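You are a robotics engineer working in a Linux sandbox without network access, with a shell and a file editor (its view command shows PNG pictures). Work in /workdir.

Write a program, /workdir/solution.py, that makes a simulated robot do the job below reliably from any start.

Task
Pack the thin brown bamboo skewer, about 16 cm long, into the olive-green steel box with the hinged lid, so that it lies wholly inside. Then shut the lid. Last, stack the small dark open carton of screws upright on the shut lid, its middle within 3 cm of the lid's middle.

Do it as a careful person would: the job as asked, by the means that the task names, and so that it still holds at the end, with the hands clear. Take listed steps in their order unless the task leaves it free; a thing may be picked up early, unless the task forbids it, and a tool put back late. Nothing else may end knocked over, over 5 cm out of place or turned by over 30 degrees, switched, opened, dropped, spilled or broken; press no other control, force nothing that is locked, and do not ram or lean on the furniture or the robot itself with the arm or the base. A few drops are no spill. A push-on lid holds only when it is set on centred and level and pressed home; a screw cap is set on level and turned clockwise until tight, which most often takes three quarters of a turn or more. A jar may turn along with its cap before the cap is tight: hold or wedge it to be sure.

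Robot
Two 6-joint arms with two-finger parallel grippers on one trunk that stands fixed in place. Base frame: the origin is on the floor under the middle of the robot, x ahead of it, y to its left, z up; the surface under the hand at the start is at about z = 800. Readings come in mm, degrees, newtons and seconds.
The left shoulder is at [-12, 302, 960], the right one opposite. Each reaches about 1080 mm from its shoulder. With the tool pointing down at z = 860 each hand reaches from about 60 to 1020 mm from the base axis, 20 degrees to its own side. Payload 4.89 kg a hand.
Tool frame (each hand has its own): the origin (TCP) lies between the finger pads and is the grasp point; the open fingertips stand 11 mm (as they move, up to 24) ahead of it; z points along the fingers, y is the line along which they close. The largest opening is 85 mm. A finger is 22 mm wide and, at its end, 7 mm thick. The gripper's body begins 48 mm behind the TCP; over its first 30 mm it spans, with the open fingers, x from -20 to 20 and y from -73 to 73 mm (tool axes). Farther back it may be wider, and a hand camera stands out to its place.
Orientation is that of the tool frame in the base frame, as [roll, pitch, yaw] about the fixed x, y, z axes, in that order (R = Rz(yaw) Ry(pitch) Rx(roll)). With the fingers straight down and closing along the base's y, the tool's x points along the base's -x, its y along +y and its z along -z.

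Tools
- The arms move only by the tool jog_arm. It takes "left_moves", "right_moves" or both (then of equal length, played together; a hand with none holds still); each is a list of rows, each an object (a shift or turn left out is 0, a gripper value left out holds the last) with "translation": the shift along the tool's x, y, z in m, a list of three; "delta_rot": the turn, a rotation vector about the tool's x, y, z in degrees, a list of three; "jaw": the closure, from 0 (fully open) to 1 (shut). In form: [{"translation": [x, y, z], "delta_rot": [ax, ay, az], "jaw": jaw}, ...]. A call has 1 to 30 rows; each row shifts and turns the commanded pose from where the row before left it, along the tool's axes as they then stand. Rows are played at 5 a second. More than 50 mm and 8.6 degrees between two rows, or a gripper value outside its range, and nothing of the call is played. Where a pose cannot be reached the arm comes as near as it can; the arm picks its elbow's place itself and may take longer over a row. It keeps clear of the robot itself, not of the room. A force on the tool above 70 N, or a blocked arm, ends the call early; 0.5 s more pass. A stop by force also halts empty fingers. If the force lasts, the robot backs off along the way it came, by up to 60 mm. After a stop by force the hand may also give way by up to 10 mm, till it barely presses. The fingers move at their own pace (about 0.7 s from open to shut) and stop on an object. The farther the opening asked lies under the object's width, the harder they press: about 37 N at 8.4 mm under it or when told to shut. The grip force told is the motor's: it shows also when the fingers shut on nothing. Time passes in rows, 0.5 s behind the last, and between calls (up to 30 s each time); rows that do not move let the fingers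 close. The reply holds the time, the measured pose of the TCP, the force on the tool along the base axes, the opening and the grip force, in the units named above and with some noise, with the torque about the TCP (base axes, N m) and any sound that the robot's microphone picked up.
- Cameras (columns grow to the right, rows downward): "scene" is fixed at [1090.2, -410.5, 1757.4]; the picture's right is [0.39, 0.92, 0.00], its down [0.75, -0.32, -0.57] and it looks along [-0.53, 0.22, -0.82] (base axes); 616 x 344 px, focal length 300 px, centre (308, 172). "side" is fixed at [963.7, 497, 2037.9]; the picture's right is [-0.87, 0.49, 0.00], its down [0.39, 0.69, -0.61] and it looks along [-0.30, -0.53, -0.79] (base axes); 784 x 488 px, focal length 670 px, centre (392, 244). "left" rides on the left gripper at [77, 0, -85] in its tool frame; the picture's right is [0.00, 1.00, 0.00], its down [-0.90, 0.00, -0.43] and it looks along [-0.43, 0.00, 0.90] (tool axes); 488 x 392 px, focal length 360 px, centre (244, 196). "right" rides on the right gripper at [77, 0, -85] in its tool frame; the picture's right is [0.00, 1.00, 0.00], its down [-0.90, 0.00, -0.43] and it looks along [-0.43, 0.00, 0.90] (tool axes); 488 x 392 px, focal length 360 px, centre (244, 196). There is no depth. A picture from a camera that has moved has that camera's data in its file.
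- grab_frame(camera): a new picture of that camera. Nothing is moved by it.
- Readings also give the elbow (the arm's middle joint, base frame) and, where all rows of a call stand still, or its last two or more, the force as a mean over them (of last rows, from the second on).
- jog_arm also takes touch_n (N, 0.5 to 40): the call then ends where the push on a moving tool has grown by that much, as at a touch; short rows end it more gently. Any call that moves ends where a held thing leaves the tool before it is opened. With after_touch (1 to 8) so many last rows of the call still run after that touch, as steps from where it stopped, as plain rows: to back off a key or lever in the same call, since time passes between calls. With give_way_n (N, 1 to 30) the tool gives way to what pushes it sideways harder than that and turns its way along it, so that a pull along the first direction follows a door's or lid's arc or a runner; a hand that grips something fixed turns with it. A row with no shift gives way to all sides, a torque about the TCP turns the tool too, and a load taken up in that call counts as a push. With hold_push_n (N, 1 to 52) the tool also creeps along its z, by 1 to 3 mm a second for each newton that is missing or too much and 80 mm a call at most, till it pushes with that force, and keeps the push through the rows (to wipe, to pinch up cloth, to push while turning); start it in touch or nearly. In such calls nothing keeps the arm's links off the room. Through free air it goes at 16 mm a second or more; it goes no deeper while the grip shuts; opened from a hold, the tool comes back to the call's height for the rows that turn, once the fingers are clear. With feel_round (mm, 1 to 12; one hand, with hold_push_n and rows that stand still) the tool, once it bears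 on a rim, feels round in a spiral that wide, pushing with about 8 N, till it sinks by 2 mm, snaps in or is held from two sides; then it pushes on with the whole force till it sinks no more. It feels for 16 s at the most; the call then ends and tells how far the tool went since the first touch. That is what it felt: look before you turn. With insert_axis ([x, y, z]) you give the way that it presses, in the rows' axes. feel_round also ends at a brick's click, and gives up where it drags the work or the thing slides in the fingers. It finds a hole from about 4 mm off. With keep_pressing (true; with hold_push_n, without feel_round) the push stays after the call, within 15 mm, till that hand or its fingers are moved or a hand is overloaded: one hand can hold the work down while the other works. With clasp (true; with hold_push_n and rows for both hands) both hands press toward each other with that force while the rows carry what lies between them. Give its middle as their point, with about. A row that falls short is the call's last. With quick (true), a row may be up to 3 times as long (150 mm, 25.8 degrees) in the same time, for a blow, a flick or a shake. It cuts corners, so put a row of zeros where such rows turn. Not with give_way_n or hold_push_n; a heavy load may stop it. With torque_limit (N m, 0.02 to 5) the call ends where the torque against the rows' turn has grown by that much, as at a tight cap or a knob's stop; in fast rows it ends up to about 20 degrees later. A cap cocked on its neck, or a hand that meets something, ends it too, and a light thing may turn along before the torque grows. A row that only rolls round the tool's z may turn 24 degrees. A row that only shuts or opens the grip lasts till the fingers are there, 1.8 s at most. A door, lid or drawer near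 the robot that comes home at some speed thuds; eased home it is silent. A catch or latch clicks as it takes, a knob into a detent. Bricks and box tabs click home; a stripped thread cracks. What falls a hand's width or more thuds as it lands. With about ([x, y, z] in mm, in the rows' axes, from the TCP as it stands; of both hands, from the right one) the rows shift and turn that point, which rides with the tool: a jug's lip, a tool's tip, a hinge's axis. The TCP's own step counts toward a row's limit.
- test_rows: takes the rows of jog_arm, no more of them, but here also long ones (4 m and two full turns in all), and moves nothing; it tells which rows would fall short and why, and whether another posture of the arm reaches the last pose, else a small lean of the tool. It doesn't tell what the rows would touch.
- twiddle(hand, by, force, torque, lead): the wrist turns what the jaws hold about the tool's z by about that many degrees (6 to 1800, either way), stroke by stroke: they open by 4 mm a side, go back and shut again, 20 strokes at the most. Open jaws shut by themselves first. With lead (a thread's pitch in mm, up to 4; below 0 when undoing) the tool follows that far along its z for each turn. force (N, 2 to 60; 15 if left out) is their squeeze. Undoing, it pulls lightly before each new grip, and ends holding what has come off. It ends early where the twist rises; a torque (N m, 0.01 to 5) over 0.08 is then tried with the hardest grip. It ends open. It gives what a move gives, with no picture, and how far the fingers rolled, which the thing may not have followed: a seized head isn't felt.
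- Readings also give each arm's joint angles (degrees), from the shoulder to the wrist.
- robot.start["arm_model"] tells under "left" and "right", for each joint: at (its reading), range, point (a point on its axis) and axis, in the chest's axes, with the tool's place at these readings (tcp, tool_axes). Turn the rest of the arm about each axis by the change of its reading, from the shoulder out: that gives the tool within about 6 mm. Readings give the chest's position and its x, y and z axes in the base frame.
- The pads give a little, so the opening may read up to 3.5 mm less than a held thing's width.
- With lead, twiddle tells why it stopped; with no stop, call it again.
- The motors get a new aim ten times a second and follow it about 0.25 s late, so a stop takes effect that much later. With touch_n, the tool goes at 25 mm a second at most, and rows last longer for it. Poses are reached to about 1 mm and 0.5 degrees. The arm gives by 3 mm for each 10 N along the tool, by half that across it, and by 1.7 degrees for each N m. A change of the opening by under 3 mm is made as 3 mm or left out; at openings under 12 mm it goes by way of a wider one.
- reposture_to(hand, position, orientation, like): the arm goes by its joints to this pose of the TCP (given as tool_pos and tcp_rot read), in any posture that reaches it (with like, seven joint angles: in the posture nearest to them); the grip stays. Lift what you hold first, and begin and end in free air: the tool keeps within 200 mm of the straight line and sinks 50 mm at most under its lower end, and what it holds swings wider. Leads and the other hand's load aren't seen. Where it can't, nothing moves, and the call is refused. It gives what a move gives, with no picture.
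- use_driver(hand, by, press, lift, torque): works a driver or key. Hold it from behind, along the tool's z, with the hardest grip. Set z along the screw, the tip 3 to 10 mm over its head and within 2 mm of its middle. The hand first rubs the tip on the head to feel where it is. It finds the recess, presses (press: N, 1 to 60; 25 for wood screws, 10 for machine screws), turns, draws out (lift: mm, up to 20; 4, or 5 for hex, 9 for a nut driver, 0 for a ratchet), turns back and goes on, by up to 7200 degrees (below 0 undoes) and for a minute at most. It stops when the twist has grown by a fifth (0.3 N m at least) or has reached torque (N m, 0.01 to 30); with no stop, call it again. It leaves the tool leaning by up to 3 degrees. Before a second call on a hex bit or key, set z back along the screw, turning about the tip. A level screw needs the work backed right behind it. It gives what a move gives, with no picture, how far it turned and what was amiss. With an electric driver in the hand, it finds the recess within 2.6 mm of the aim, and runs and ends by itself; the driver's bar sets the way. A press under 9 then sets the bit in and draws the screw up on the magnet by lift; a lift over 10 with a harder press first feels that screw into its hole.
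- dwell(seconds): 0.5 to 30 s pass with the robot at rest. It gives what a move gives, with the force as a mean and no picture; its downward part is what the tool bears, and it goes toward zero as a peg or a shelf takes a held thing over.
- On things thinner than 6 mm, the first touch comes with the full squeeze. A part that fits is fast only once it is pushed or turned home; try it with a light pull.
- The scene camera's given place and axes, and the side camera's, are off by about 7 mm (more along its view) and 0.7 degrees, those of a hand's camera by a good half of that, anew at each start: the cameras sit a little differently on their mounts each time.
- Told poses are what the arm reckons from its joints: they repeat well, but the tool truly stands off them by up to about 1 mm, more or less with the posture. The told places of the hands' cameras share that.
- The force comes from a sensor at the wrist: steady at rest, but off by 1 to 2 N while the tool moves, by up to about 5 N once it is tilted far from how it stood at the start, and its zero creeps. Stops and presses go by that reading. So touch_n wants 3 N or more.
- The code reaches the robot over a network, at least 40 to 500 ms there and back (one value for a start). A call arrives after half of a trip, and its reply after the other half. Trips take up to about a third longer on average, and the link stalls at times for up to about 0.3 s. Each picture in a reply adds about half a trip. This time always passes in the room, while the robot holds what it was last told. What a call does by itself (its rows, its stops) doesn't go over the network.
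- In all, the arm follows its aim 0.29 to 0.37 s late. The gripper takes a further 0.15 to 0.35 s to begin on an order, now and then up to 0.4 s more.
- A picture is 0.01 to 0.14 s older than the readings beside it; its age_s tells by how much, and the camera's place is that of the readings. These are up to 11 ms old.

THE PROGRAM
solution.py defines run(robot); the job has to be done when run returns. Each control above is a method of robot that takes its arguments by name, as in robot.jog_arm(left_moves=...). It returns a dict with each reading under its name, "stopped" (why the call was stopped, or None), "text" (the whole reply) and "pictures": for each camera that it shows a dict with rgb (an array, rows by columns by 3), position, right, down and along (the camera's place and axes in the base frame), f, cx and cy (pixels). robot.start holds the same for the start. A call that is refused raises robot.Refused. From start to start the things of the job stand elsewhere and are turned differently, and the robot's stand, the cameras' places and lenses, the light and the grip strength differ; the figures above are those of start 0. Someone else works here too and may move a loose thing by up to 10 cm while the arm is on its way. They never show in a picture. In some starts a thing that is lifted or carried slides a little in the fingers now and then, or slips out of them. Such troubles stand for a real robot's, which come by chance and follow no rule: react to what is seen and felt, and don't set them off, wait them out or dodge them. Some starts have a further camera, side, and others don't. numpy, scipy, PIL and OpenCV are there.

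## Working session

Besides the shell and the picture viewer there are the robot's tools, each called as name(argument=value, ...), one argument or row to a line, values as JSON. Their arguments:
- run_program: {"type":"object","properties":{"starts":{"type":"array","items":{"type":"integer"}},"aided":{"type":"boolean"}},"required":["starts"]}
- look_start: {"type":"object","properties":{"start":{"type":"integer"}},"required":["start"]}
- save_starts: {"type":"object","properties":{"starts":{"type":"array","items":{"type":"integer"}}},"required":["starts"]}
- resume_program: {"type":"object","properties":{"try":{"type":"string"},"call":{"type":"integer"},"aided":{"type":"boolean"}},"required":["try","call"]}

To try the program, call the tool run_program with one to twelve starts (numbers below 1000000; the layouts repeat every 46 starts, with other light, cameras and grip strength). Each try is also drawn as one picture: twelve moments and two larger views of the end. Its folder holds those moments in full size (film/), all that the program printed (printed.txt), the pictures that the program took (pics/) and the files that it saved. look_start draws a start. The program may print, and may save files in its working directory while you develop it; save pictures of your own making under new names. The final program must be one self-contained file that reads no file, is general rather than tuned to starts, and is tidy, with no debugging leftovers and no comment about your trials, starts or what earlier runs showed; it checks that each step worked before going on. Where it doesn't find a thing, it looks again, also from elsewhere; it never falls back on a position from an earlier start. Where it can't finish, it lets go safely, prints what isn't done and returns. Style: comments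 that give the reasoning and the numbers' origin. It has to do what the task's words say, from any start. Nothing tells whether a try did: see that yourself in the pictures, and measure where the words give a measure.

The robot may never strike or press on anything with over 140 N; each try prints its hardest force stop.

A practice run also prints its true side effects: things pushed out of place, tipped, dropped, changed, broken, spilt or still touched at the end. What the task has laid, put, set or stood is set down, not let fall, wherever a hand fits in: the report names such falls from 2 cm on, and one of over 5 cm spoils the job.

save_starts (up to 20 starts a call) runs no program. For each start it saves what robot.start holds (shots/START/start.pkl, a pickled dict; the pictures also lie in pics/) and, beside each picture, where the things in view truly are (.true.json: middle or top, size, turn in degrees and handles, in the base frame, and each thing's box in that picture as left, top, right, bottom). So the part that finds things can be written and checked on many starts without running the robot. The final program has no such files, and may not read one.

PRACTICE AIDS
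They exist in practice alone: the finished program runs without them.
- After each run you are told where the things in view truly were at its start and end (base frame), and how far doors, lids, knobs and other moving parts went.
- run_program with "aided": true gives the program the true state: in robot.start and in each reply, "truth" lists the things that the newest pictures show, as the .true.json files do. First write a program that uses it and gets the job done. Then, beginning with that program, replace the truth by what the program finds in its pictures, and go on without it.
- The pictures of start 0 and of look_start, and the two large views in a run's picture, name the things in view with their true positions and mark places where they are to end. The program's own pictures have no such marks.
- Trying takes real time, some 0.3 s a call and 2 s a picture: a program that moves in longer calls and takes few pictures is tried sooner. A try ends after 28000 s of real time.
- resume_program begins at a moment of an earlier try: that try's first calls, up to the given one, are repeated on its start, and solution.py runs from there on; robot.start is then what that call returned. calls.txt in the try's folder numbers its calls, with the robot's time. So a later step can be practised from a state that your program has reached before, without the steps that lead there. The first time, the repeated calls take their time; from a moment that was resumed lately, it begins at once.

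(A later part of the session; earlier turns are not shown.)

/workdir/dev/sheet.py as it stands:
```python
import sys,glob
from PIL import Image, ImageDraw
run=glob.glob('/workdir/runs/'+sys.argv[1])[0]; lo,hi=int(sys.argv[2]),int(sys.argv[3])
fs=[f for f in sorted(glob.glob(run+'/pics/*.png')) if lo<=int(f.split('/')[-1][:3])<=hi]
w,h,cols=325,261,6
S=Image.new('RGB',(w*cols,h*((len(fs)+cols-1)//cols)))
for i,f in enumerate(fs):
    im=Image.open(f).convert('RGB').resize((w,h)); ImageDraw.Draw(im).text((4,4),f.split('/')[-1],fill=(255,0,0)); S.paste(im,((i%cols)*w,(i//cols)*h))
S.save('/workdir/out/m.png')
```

View /workdir/out/m.png

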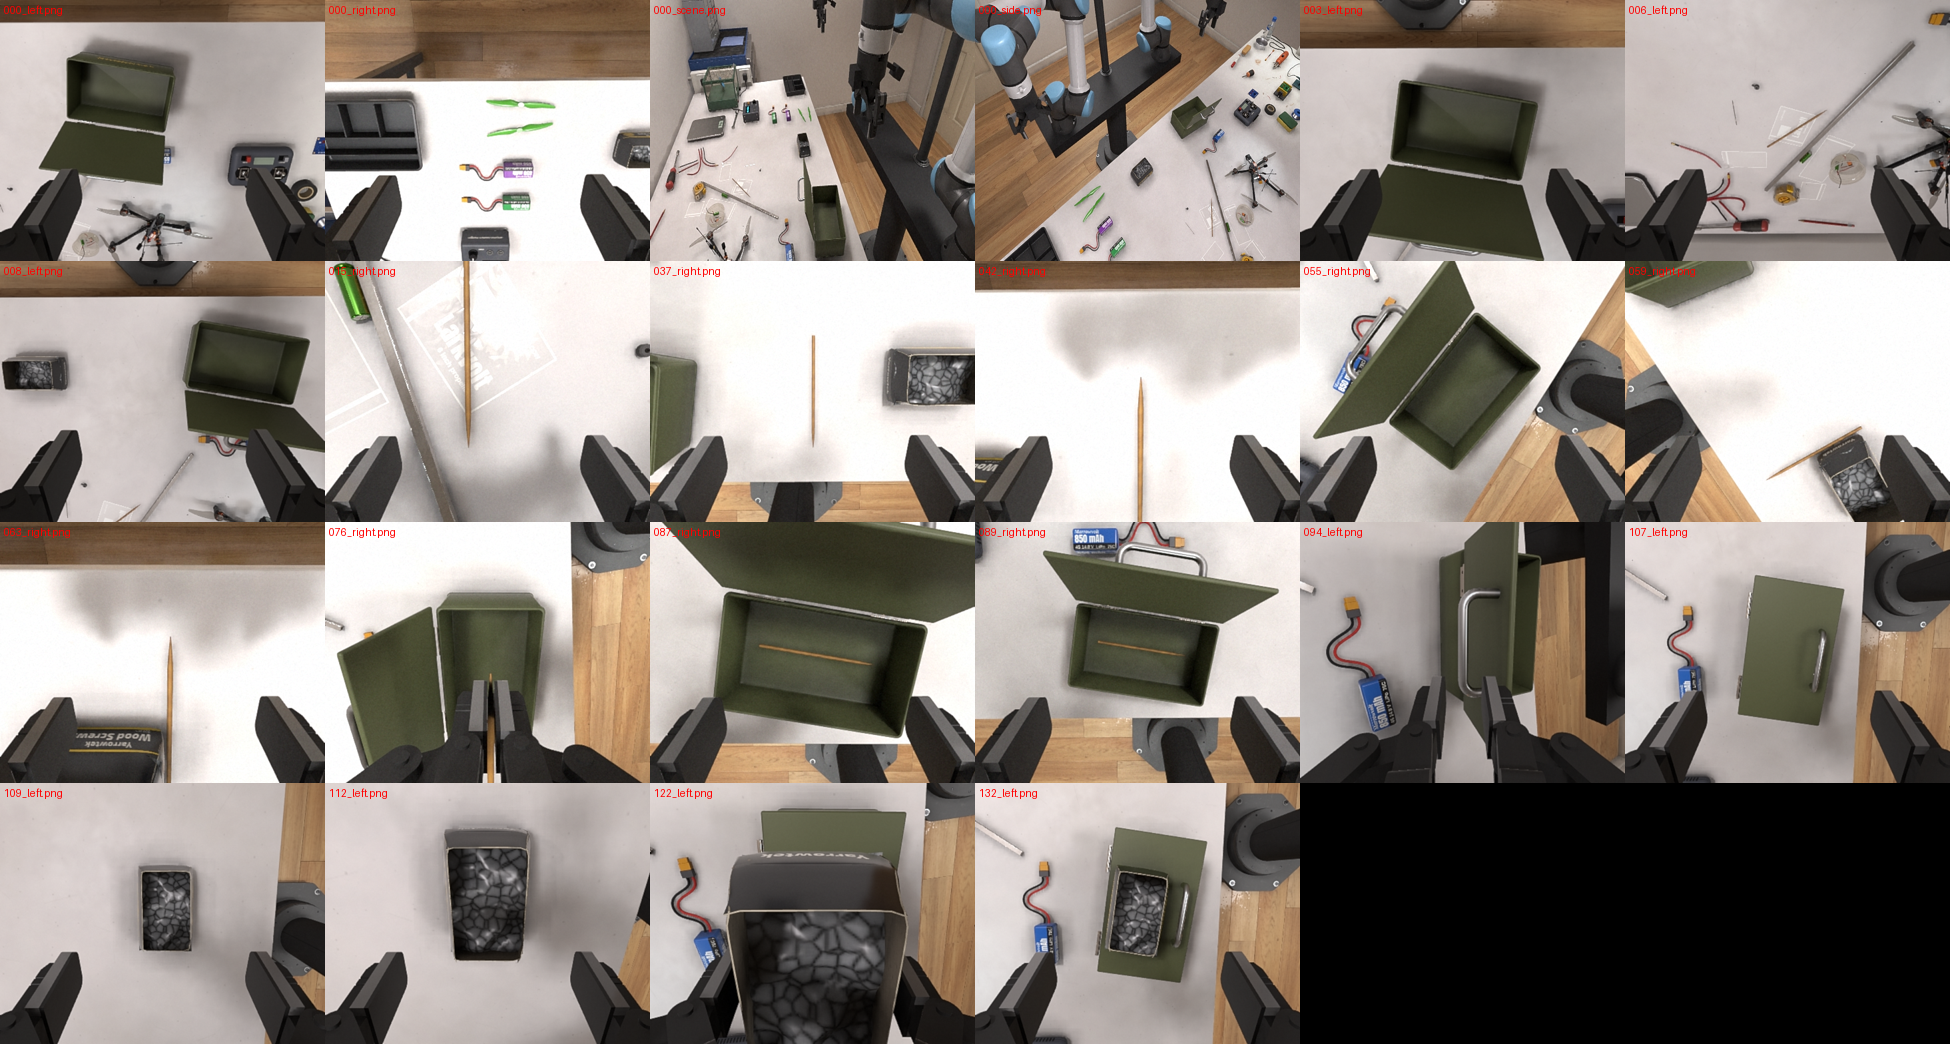

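run_program(
  starts=[55905,55952,55999,56046,56093,56140,56187,56234,56281,56328,56375,56422],
)

```text
start 55905: the program ran to its end; ended at 173 s after 72 calls; force stops 0; side effects: none; picture: runs/050_start55905/film.png
truly, at the start (base frame, mm): long bamboo skewer middle [946.0, -34.0, 802.0], turned -51.0 degrees; steel battery box middle [509.0, 4.0, 842.0], turned -11.0 degrees; battery box lid middle [524.0, 86.0, 949.0], turned to 105.0 degrees (shut 0.0, open 105.0); box of wood screws middle [670.0, -139.0, 826.0], turned -90.0 degrees
truly, at the end (base frame, mm): long bamboo skewer middle [510.0, 4.0, 806.0], turned -10.0 degrees; steel battery box middle [511.0, 1.0, 842.0], turned -11.0 degrees; battery box lid middle [511.0, -1.0, 890.0], turned to -0.0 degrees (shut 0.0, open 105.0); box of wood screws middle [515.0, 18.0, 917.0], turned -12.0 degrees
truly, parts that move: battery box lid turns from 0 (shut) to 105 (open) degrees: 105 at the start, -0 to 105 on the way, -0 at the end; front left motor turns from 0 (shut) to 360 (open) degrees: -0 at the start, -0 to -0 on the way, -0 at the end; rear left motor turns from 0 (shut) to 360 (open) degrees: 0 at the start, 0 to 0 on the way, 0 at the end; flight camera turns from 0 (shut) to 50 (open) degrees: 17 at the start, 17 to 17 on the way, 17 at the end
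Done: the skewer is packed, the lid shut and the carton stacked on it.

start 55952: the program ran to its end; ended at 135 s after 63 calls; force stops 0; side effects: none; picture: runs/050_start55952/film.png
truly, at the start (base frame, mm): long bamboo skewer middle [846.0, -34.0, 802.0], turned -51.0 degrees; steel battery box middle [471.0, 19.0, 842.0], turned 93.0 degrees; battery box lid middle [388.0, 15.0, 949.0], turned to 105.0 degrees (shut 0.0, open 105.0); box of wood screws middle [435.0, -193.0, 826.0], turned -90.0 degrees; blue battery plug middle [635.0, 171.0, 804.0], turned 0.0 degrees
truly, at the end (base frame, mm): long bamboo skewer middle [473.0, 20.0, 806.0], turned -86.0 degrees; steel battery box middle [472.0, 19.0, 842.0], turned 93.0 degrees; battery box lid middle [474.0, 19.0, 890.0], turned to -0.0 degrees (shut 0.0, open 105.0); box of wood screws middle [454.0, 16.0, 917.0], turned 93.0 degrees; purple battery plug middle [540.0, -589.0, 804.0], turned 0.0 degrees
truly, parts that move: battery box lid turns from 0 (shut) to 105 (open) degrees: 105 at the start, -0 to 105 on the way, -0 at the end; front left motor turns from 0 (shut) to 360 (open) degrees: -0 at the start, -0 to -0 on the way, -0 at the end; rear left motor turns from 0 (shut) to 360 (open) degrees: 0 at the start, 0 to 0 on the way, 0 at the end; flight camera turns from 0 (shut) to 50 (open) degrees: 17 at the start, 17 to 17 on the way, 17 at the end
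Done: the skewer is packed, the lid shut and the carton stacked on it.

start 55999: the program ran to its end; ended at 148 s after 71 calls; force stops 0; side effects: none; picture: runs/050_start55999/film.png
truly, at the start (base frame, mm): long bamboo skewer middle [896.0, -84.0, 802.0], turned -51.0 degrees; steel battery box middle [437.0, 85.0, 842.0], turned -85.0 degrees; battery box lid middle [520.0, 92.0, 949.0], turned to 105.0 degrees (shut 0.0, open 105.0); box of wood screws middle [464.0, -100.0, 826.0], turned -90.0 degrees
truly, at the end (base frame, mm): long bamboo skewer middle [432.0, 84.0, 806.0], turned 94.0 degrees; steel battery box middle [432.0, 86.0, 842.0], turned -85.0 degrees; battery box lid middle [429.0, 85.0, 890.0], turned to -0.0 degrees (shut 0.0, open 105.0); box of wood screws middle [447.0, 87.0, 917.0], turned -85.0 degrees; anticlockwise spare propeller middle [430.0, -510.0, 803.0], turned -96.0 degrees; clockwise spare propeller middle [490.0, -510.0, 803.0], turned -78.0 degrees
truly, parts that move: battery box lid turns from 0 (shut) to 105 (open) degrees: 105 at the start, -0 to 105 on the way, -0 at the end; front left motor turns from 0 (shut) to 360 (open) degrees: -0 at the start, -0 to -0 on the way, -0 at the end; flight camera turns from 0 (shut) to 50 (open) degrees: 17 at the start, 17 to 17 on the way, 17 at the end; quadcopter battery connector turns from -10 (shut) to 60 (open) degrees: -0 at the start, -0 to -0 on the way, -0 at the end
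Done: the skewer is packed, the lid shut and the carton stacked on it.

start 56046: the program ran to its end; ended at 158 s after 66 calls; force stops 0; side effects: none; picture: runs/050_start56046/film.png
truly, at the start (base frame, mm): long bamboo skewer middle [846.0, -84.0, 802.0], turned -51.0 degrees; steel battery box middle [423.0, 328.0, 842.0], turned -134.0 degrees; battery box lid middle [482.0, 270.0, 949.0], turned to 105.0 degrees (shut 0.0, open 105.0); box of wood screws middle [503.0, -346.0, 826.0], turned -90.0 degrees
truly, at the end (base frame, mm): long bamboo skewer middle [421.0, 328.0, 806.0], turned 47.0 degrees; steel battery box middle [422.0, 328.0, 842.0], turned -134.0 degrees; battery box lid middle [421.0, 330.0, 890.0], turned to -0.0 degrees (shut 0.0, open 105.0); box of wood screws middle [436.0, 316.0, 917.0], turned -135.0 degrees; anticlockwise spare propeller middle [380.0, -510.0, 803.0], turned -96.0 degrees; clockwise spare propeller middle [440.0, -510.0, 803.0], turned -78.0 degrees; purple battery plug middle [540.0, -639.0, 804.0], turned 0.0 degrees
truly, parts that move: battery box lid turns from 0 (shut) to 105 (open) degrees: 105 at the start, -0 to 105 on the way, -0 at the end; arming switch slides from 0 (shut) to 10 (open) mm: 0 at the start, 0 to 0 on the way, 0 at the end; pitch stick turns from -26 (shut) to 26 (open) degrees: 0 at the start, 0 to 0 on the way, 0 at the end; beeper switch slides from 0 (shut) to 10 (open) mm: 0 at the start, 0 to 0 on the way, 0 at the end; radio power switch slides from 0 (shut) to 10 (open) mm: 0 at the start, 0 to 0 on the way, 0 at the end; throttle stick turns from -26 (shut) to 26 (open) degrees: -26 at the start, -26 to -26 on the way, -26 at the end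; front left motor turns from 0 (shut) to 360 (open) degrees: -0 at the start, -0 to -0 on the way, -0 at the end; rear left motor turns from 0 (shut) to 360 (open) degrees: 0 at the start, 0 to 0 on the way, 0 at the end
Done: the skewer is packed, the lid shut and the carton stacked on it.

start 56093: the program ran to its end; ended at 172 s after 74 calls; force stops 0; side effects: none; picture: runs/050_start56093/film.png
truly, at the start (base frame, mm): long bamboo skewer middle [946.0, -134.0, 802.0], turned -51.0 degrees; steel battery box middle [533.0, 334.0, 842.0], turned 66.0 degrees; battery box lid middle [457.0, 367.0, 949.0], turned to 105.0 degrees (shut 0.0, open 105.0); box of wood screws middle [628.0, 42.0, 826.0], turned -90.0 degrees; stubby screwdriver middle [610.0, 720.0, 816.0], turned -110.0 degrees; marker pen middle [480.0, 760.0, 809.0], turned -80.0 degrees; beeper switch middle [729.0, 510.0, 840.0], slid to 0.0 (shut 0.0, open 10.0); throttle stick middle [764.0, 503.0, 849.0], turned to -26.0 degrees (shut -26.0, open 26.0); circuit board middle [715.0, 630.0, 804.0], turned -90.0 degrees
truly, at the end (base frame, mm): long bamboo skewer middle [534.0, 332.0, 806.0], turned 67.0 degrees; steel battery box middle [534.0, 334.0, 842.0], turned 67.0 degrees; battery box lid middle [536.0, 333.0, 890.0], turned to -0.0 degrees (shut 0.0, open 105.0); box of wood screws middle [519.0, 341.0, 917.0], turned 67.0 degrees; anticlockwise spare propeller middle [480.0, -560.0, 803.0], turned -96.0 degrees; clockwise spare propeller middle [540.0, -560.0, 803.0], turned -78.0 degrees
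truly, parts that move: battery box lid turns from 0 (shut) to 105 (open) degrees: 105 at the start, -0 to 105 on the way, -0 at the end; beeper switch slides from 0 (shut) to 10 (open) mm: 0 at the start, 0 to 0 on the way, 0 at the end; throttle stick turns from -26 (shut) to 26 (open) degrees: -26 at the start, -26 to -26 on the way, -26 at the end; arming switch slides from 0 (shut) to 10 (open) mm: 0 at the start, 0 to 0 on the way, 0 at the end; pitch stick turns from -26 (shut) to 26 (open) degrees: 0 at the start, 0 to 0 on the way, 0 at the end; radio power switch slides from 0 (shut) to 10 (open) mm: 0 at the start, 0 to 0 on the way, 0 at the end; front left motor turns from 0 (shut) to 360 (open) degrees: -0 at the start, -0 to -0 on the way, -0 at the end; flight camera turns from 0 (shut) to 50 (open) degrees: 17 at the start, 17 to 17 on the way, 17 at the end
Done: the skewer is packed, the lid shut and the carton stacked on it.

start 56140: the program ran to its end; ended at 274 s after 116 calls; force stops 0; side effects: none; picture: runs/050_start56140/film.png
truly, at the start (base frame, mm): long bamboo skewer middle [946.0, -84.0, 802.0], turned -51.0 degrees; steel battery box middle [635.0, -91.0, 842.0], turned -118.0 degrees; battery box lid middle [709.0, -130.0, 949.0], turned to 105.0 degrees (shut 0.0, open 105.0); box of wood screws middle [631.0, -304.0, 826.0], turned -90.0 degrees
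truly, at the end (base frame, mm): long bamboo skewer middle [635.0, -92.0, 806.0], turned 62.0 degrees; steel battery box middle [635.0, -91.0, 842.0], turned -117.0 degrees; battery box lid middle [633.0, -90.0, 890.0], turned to -0.0 degrees (shut 0.0, open 105.0); box of wood screws middle [652.0, -98.0, 917.0], turned -117.0 degrees; anticlockwise spare propeller middle [480.0, -510.0, 803.0], turned -96.0 degrees
truly, parts that move: battery box lid turns from 0 (shut) to 105 (open) degrees: 105 at the start, -0 to 105 on the way, -0 at the end; front left motor turns from 0 (shut) to 360 (open) degrees: -0 at the start, -0 to -0 on the way, -0 at the end; rear left motor turns from 0 (shut) to 360 (open) degrees: 0 at the start, 0 to 0 on the way, 0 at the end; flight camera turns from 0 (shut) to 50 (open) degrees: 17 at the start, 17 to 17 on the way, 17 at the end; quadcopter battery connector turns from -10 (shut) to 60 (open) degrees: -0 at the start, -0 to -0 on the way, -0 at the end; arming switch slides from 0 (shut) to 10 (open) mm: 0 at the start, 0 to 0 on the way, 0 at the end; pitch stick turns from -26 (shut) to 26 (open) degrees: 0 at the start, 0 to 0 on the way, 0 at the end; radio power switch slides from 0 (shut) to 10 (open) mm: 0 at the start, 0 to 0 on the way, 0 at the end
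Setback: what the hand held has slipped out.
Setback: what the hand held has slipped out.
Done: the skewer is packed, the lid shut and the carton stacked on it.

start 56187: the program ran to its end; ended at 214 s after 90 calls; force stops 0; side effects: none; picture: runs/050_start56187/film.png
truly, at the start (base frame, mm): long bamboo skewer middle [946.0, -34.0, 802.0], turned -51.0 degrees; steel battery box middle [569.0, 176.0, 842.0], turned 88.0 degrees; battery box lid middle [486.0, 179.0, 949.0], turned to 105.0 degrees (shut 0.0, open 105.0); box of wood screws middle [515.0, -263.0, 826.0], turned -90.0 degrees
truly, at the end (base frame, mm): long bamboo skewer middle [569.0, 178.0, 806.0], turned -93.0 degrees; steel battery box middle [569.0, 176.0, 842.0], turned 88.0 degrees; battery box lid middle [571.0, 176.0, 890.0], turned to -0.0 degrees (shut 0.0, open 105.0); box of wood screws middle [551.0, 177.0, 917.0], turned 87.0 degrees
truly, parts that move: battery box lid turns from 0 (shut) to 105 (open) degrees: 105 at the start, -0 to 105 on the way, -0 at the end; front left motor turns from 0 (shut) to 360 (open) degrees: -0 at the start, -0 to -0 on the way, -0 at the end; rear left motor turns from 0 (shut) to 360 (open) degrees: 0 at the start, 0 to 0 on the way, 0 at the end; pitch stick turns from -26 (shut) to 26 (open) degrees: 0 at the start, 0 to 0 on the way, 0 at the end; flight camera turns from 0 (shut) to 50 (open) degrees: 17 at the start, 17 to 17 on the way, 17 at the end; front right motor turns from 0 (shut) to 360 (open) degrees: -0 at the start, -0 to -0 on the way, -0 at the end; charger go key slides from 0 (shut) to 2 (open) mm: -0 at the start, -0 to -0 on the way, -0 at the end
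Done: the skewer is packed, the lid shut and the carton stacked on it.

start 56234: the program ran to its end; ended at 496 s after 179 calls; force stops 0; side effects: skewer was dropped, not set down; long bamboo skewer was let fall 23 cm into its place; picture: runs/050_start56234/film.png
truly, at the start (base frame, mm): long bamboo skewer middle [896.0, -34.0, 802.0], turned -51.0 degrees; steel battery box middle [491.0, 230.0, 842.0], turned -74.0 degrees; battery box lid middle [571.0, 252.0, 949.0], turned to 105.0 degrees (shut 0.0, open 105.0); box of wood screws middle [491.0, -143.0, 826.0], turned -90.0 degrees; flight battery middle [685.0, 300.0, 814.0], turned -90.0 degrees
truly, at the end (base frame, mm): long bamboo skewer middle [396.0, 230.0, 802.0], turned -79.0 degrees; steel battery box middle [490.0, 229.0, 842.0], turned -74.0 degrees; battery box lid middle [488.0, 228.0, 890.0], turned to -0.0 degrees (shut 0.0, open 105.0); box of wood screws middle [508.0, 233.0, 917.0], turned -74.0 degrees
truly, parts that move: battery box lid turns from 0 (shut) to 105 (open) degrees: 105 at the start, -0 to 105 on the way, -0 at the end; front left motor turns from 0 (shut) to 360 (open) degrees: -0 at the start, -0 to -0 on the way, -0 at the end; rear left motor turns from 0 (shut) to 360 (open) degrees: 0 at the start, 0 to 0 on the way, 0 at the end; flight camera turns from 0 (shut) to 50 (open) degrees: 17 at the start, 17 to 17 on the way, 17 at the end; front right motor turns from 0 (shut) to 360 (open) degrees: -0 at the start, -0 to -0 on the way, -0 at the end; quadcopter battery connector turns from -10 (shut) to 60 (open) degrees: -0 at the start, -0 to -0 on the way, -0 at the end
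Setback: what the hand held has slipped out.
Setback: what the hand held has slipped out.
Setback: no arm can bring the skewer to the box.
Setback: no arm can bring the skewer to the box.
Setback: no arm can bring the skewer to the box.
Setback: no arm can bring the skewer to the box.
Setback: no arm can bring the skewer to the box.
Setback: no arm can bring the skewer to the box.
Setback: no arm can bring the skewer to the box.
Setback: no arm can bring the skewer to the box.
Setback: no arm can bring the skewer to the box.
Setback: no arm can bring the skewer to the box.
Setback: no arm can bring the skewer to the box.
Setback: no arm can bring the skewer to the box.
Setback: no arm can bring the skewer to the box.
Setback: no arm can bring the skewer to the box.
Setback: no arm can bring the skewer to the box.
Done: the skewer is packed, the lid shut and the carton stacked on it.

start 56281: the program ran to its end; ended at 197 s after 89 calls; force stops 0; side effects: none; picture: runs/050_start56281/film.png
truly, at the start (base frame, mm): long bamboo skewer middle [896.0, -134.0, 802.0], turned -51.0 degrees; steel battery box middle [486.0, 340.0, 842.0], turned 14.0 degrees; battery box lid middle [465.0, 420.0, 949.0], turned to 105.0 degrees (shut 0.0, open 105.0); box of wood screws middle [451.0, -102.0, 826.0], turned -90.0 degrees; blue battery plug middle [685.0, 71.0, 804.0], turned 0.0 degrees; red lead of the blue battery middle [696.0, 124.0, 804.0]; black lead of the blue battery middle [706.0, 125.0, 803.0]; flight battery middle [685.0, 200.0, 814.0], turned -90.0 degrees
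truly, at the end (base frame, mm): long bamboo skewer middle [488.0, 335.0, 806.0], turned 16.0 degrees; steel battery box middle [488.0, 335.0, 842.0], turned 15.0 degrees; battery box lid middle [488.0, 332.0, 890.0], turned to -0.0 degrees (shut 0.0, open 105.0); box of wood screws middle [487.0, 348.0, 917.0], turned 13.0 degrees; anticlockwise spare propeller middle [430.0, -560.0, 803.0], turned -96.0 degrees; clockwise spare propeller middle [490.0, -560.0, 803.0], turned -78.0 degrees; marker pen middle [430.0, 760.0, 809.0], turned -80.0 degrees
truly, parts that move: battery box lid turns from 0 (shut) to 105 (open) degrees: 105 at the start, -0 to 105 on the way, -0 at the end; arming switch slides from 0 (shut) to 10 (open) mm: 0 at the start, 0 to 0 on the way, 0 at the end; pitch stick turns from -26 (shut) to 26 (open) degrees: 0 at the start, 0 to 0 on the way, 0 at the end; beeper switch slides from 0 (shut) to 10 (open) mm: 0 at the start, 0 to 0 on the way, 0 at the end; radio power switch slides from 0 (shut) to 10 (open) mm: 0 at the start, 0 to 0 on the way, 0 at the end; throttle stick turns from -26 (shut) to 26 (open) degrees: -26 at the start, -26 to -26 on the way, -26 at the end; front left motor turns from 0 (shut) to 360 (open) degrees: -0 at the start, -0 to -0 on the way, -0 at the end; flight camera turns from 0 (shut) to 50 (open) degrees: 17 at the start, 17 to 17 on the way, 17 at the end
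Setback: what the hand held has slipped out.
Done: the skewer is packed, the lid shut and the carton stacked on it.

start 56328: the program ran to its end; ended at 144 s after 66 calls; force stops 0; side effects: none; picture: runs/050_start56328/film.png
truly, at the start (base frame, mm): long bamboo skewer middle [896.0, -34.0, 802.0], turned -51.0 degrees; steel battery box middle [560.0, 40.0, 842.0], turned 13.0 degrees; battery box lid middle [541.0, 121.0, 949.0], turned to 105.0 degrees (shut 0.0, open 105.0); box of wood screws middle [414.0, -209.0, 826.0], turned -90.0 degrees
truly, at the end (base frame, mm): long bamboo skewer middle [565.0, 37.0, 806.0], turned -166.0 degrees; steel battery box middle [561.0, 37.0, 842.0], turned 13.0 degrees; battery box lid middle [562.0, 35.0, 890.0], turned to -0.0 degrees (shut 0.0, open 105.0); box of wood screws middle [557.0, 52.0, 917.0], turned 13.0 degrees
truly, parts that move: battery box lid turns from 0 (shut) to 105 (open) degrees: 105 at the start, -0 to 105 on the way, -0 at the end; front left motor turns from 0 (shut) to 360 (open) degrees: -0 at the start, -0 to -0 on the way, -0 at the end; rear left motor turns from 0 (shut) to 360 (open) degrees: 0 at the start, 0 to 0 on the way, 0 at the end; flight camera turns from 0 (shut) to 50 (open) degrees: 17 at the start, 17 to 17 on the way, 17 at the end
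Done: the skewer is packed, the lid shut and the carton stacked on it.

start 56375: the program ran to its end; ended at 144 s after 65 calls; force stops 0; side effects: none; picture: runs/050_start56375/film.png
truly, at the start (base frame, mm): long bamboo skewer middle [896.0, -134.0, 802.0], turned -51.0 degrees; steel battery box middle [508.0, 37.0, 842.0], turned 87.0 degrees; battery box lid middle [425.0, 41.0, 949.0], turned to 105.0 degrees (shut 0.0, open 105.0); box of wood screws middle [501.0, -289.0, 826.0], turned -90.0 degrees; flight battery middle [685.0, 200.0, 814.0], turned -90.0 degrees; arming switch middle [679.0, 420.0, 840.0], slid to 0.0 (shut 0.0, open 10.0); pitch stick middle [723.0, 417.0, 851.0], turned to 0.0 degrees (shut -26.0, open 26.0); red lead of the blue battery middle [696.0, 125.0, 804.0]; black lead of the blue battery middle [706.0, 125.0, 803.0]; blue battery plug middle [685.0, 72.0, 804.0], turned 0.0 degrees
truly, at the end (base frame, mm): long bamboo skewer middle [503.0, 36.0, 806.0], turned -94.0 degrees; steel battery box middle [506.0, 36.0, 842.0], turned 88.0 degrees; battery box lid middle [509.0, 36.0, 890.0], turned to -0.0 degrees (shut 0.0, open 105.0); box of wood screws middle [488.0, 40.0, 917.0], turned 87.0 degrees; anticlockwise spare propeller middle [430.0, -560.0, 803.0], turned -96.0 degrees; clockwise spare propeller middle [490.0, -560.0, 803.0], turned -78.0 degrees; marker pen middle [430.0, 760.0, 809.0], turned -80.0 degrees
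truly, parts that move: battery box lid turns from 0 (shut) to 105 (open) degrees: 105 at the start, -0 to 105 on the way, -0 at the end; arming switch slides from 0 (shut) to 10 (open) mm: 0 at the start, 0 to 0 on the way, 0 at the end; pitch stick turns from -26 (shut) to 26 (open) degrees: 0 at the start, 0 to 0 on the way, 0 at the end; rear left motor turns from 0 (shut) to 360 (open) degrees: 0 at the start, 0 to 0 on the way, 0 at the end; flight camera turns from 0 (shut) to 50 (open) degrees: 17 at the start, 17 to 17 on the way, 17 at the end
Done: the skewer is packed, the lid shut and the carton stacked on it.

start 56422: the program ran to its end; ended at 144 s after 67 calls; force stops 0; side effects: none; picture: runs/050_start56422/film.png
truly, at the start (base frame, mm): long bamboo skewer middle [846.0, -34.0, 802.0], turned -51.0 degrees; steel battery box middle [460.0, 185.0, 842.0], turned 123.0 degrees; battery box lid middle [390.0, 140.0, 949.0], turned to 105.0 degrees (shut 0.0, open 105.0); box of wood screws middle [441.0, -219.0, 826.0], turned -90.0 degrees
truly, at the end (base frame, mm): long bamboo skewer middle [458.0, 186.0, 806.0], turned -54.0 degrees; steel battery box middle [457.0, 186.0, 842.0], turned 124.0 degrees; battery box lid middle [459.0, 187.0, 890.0], turned to -0.0 degrees (shut 0.0, open 105.0); box of wood screws middle [440.0, 176.0, 917.0], turned 124.0 degrees; purple battery plug middle [540.0, -589.0, 804.0], turned 0.0 degrees
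truly, parts that move: battery box lid turns from 0 (shut) to 105 (open) degrees: 105 at the start, -0 to 105 on the way, -0 at the end; rear left motor turns from 0 (shut) to 360 (open) degrees: 0 at the start, 0 to 0 on the way, 0 at the end; front left motor turns from 0 (shut) to 360 (open) degrees: -0 at the start, -0 to -0 on the way, -0 at the end; tape lock slides from 0 (shut) to 5 (open) mm: 0 at the start, 0 to 0 on the way, 0 at the end; flight camera turns from 0 (shut) to 50 (open) degrees: 17 at the start, 17 to 17 on the way, 17 at the end; quadcopter battery connector turns from -10 (shut) to 60 (open) degrees: -0 at the start, -0 to -0 on the way, -0 at the end
Done: the skewer is packed, the lid shut and the carton stacked on it.
```

```bash
cd /workdir && python3 dev/sheet.py 050_start56234 0 125 && cp out/m.png out/m_a.png && python3 dev/sheet.py 050_start56234 126 999 && cp out/m.png out/m_b.png; cat runs/050_start56234/calls.txt | head -80 | tr '\n' ';'; ls runs/050_start56234/pics | grep png | tr '\n' ' '
```

```text
1 4.4 s jog_arm;2 6.0 s jog_arm;3 6.3 s grab_frame;4 10.9 s jog_arm;5 11.2 s grab_frame;6 13.9 s jog_arm;7 19.1 s jog_arm;8 19.4 s grab_frame;9 20.5 s jog_arm;10 22.4 s jog_arm;11 25.0 s jog_arm;12 27.3 s jog_arm;13 28.3 s jog_arm;14 29.4 s jog_arm;15 31.0 s jog_arm;16 32.5 s jog_arm;17 34.5 s jog_arm;18 35.5 s jog_arm;19 37.6 s jog_arm;20 42.9 s jog_arm;21 43.2 s grab_frame;22 47.6 s jog_arm;23 47.8 s grab_frame;24 51.9 s jog_arm;25 57.0 s jog_arm;26 57.3 s grab_frame;27 58.5 s jog_arm;28 60.6 s jog_arm;29 63.0 s jog_arm;30 65.3 s jog_arm;31 66.4 s jog_arm;32 67.4 s jog_arm;33 68.9 s jog_arm;34 70.3 s jog_arm;35 72.9 s jog_arm;36 77.7 s jog_arm;37 78.7 s jog_arm;38 84.4 s jog_arm;39 84.7 s grab_frame;40 92.8 s jog_arm;41 93.1 s grab_frame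;42 98.8 s jog_arm;43 99.1 s grab_frame;44 105.8 s jog_arm;45 106.1 s grab_frame;46 110.2 s jog_arm;47 110.5 s grab_frame;48 114.1 s jog_arm;49 114.3 s grab_frame;50 121.6 s jog_arm;51 121.8 s grab_frame;52 125.5 s jog_arm;53 125.7 s grab_frame;54 129.0 s jog_arm;55 129.2 s grab_frame;56 138.9 s jog_arm;57 139.3 s grab_frame;58 147.6 s jog_arm;59 148.7 s jog_arm;60 148.9 s grab_frame;61 154.6 s jog_arm;62 154.8 s grab_frame;63 163.9 s jog_arm;64 164.1 s grab_frame;65 172.2 s jog_arm;66 174.1 s jog_arm;67 174.3 s grab_frame;68 179.2 s jog_arm;69 179.5 s grab_frame;70 185.6 s jog_arm;71 185.8 s grab_frame;72 189.1 s jog_arm;73 189.3 s grab_frame;74 192.6 s jog_arm;75 192.9 s grab_frame;76 200.2 s jog_arm;77 200.5 s grab_frame;78 205.1 s jog_arm;79 205.4 s grab_frame;80 212.7 s jog_arm;000_left.png 000_right.png 000_scene.png 000_side.png 004_left.png 006_left.png 011_left.png 028_left.png 030_left.png 035_left.png 052_left.png 055_left.png 058_left.png 061_left.png 063_left.png 066_left.png 069_left.png 071_left.png 074_left.png 077_left.png 081_left.png 083_left.png 086_left.png 090_left.png 092_left.png 095_left.png 097_left.png 099_left.png 102_left.png 104_left.png 108_left.png 111_left.png 113_left.png 116_left.png 118_left.png 121_left.png 124_left.png 127_left.png 129_left.png 133_left.png 135_left.png 137_left.png 141_left.png 144_left.png 147_left.png 150_left.png 152_left.png 155_left.png 157_left.png 159_left.png 161_left.png 165_left.png 167_left.png 170_left.png 172_left.png 175_left.png 178_left.png 180_left.png 182_left.png 193_left.png 195_left.png 198_left.png 207_left.png 218_left.png 
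```

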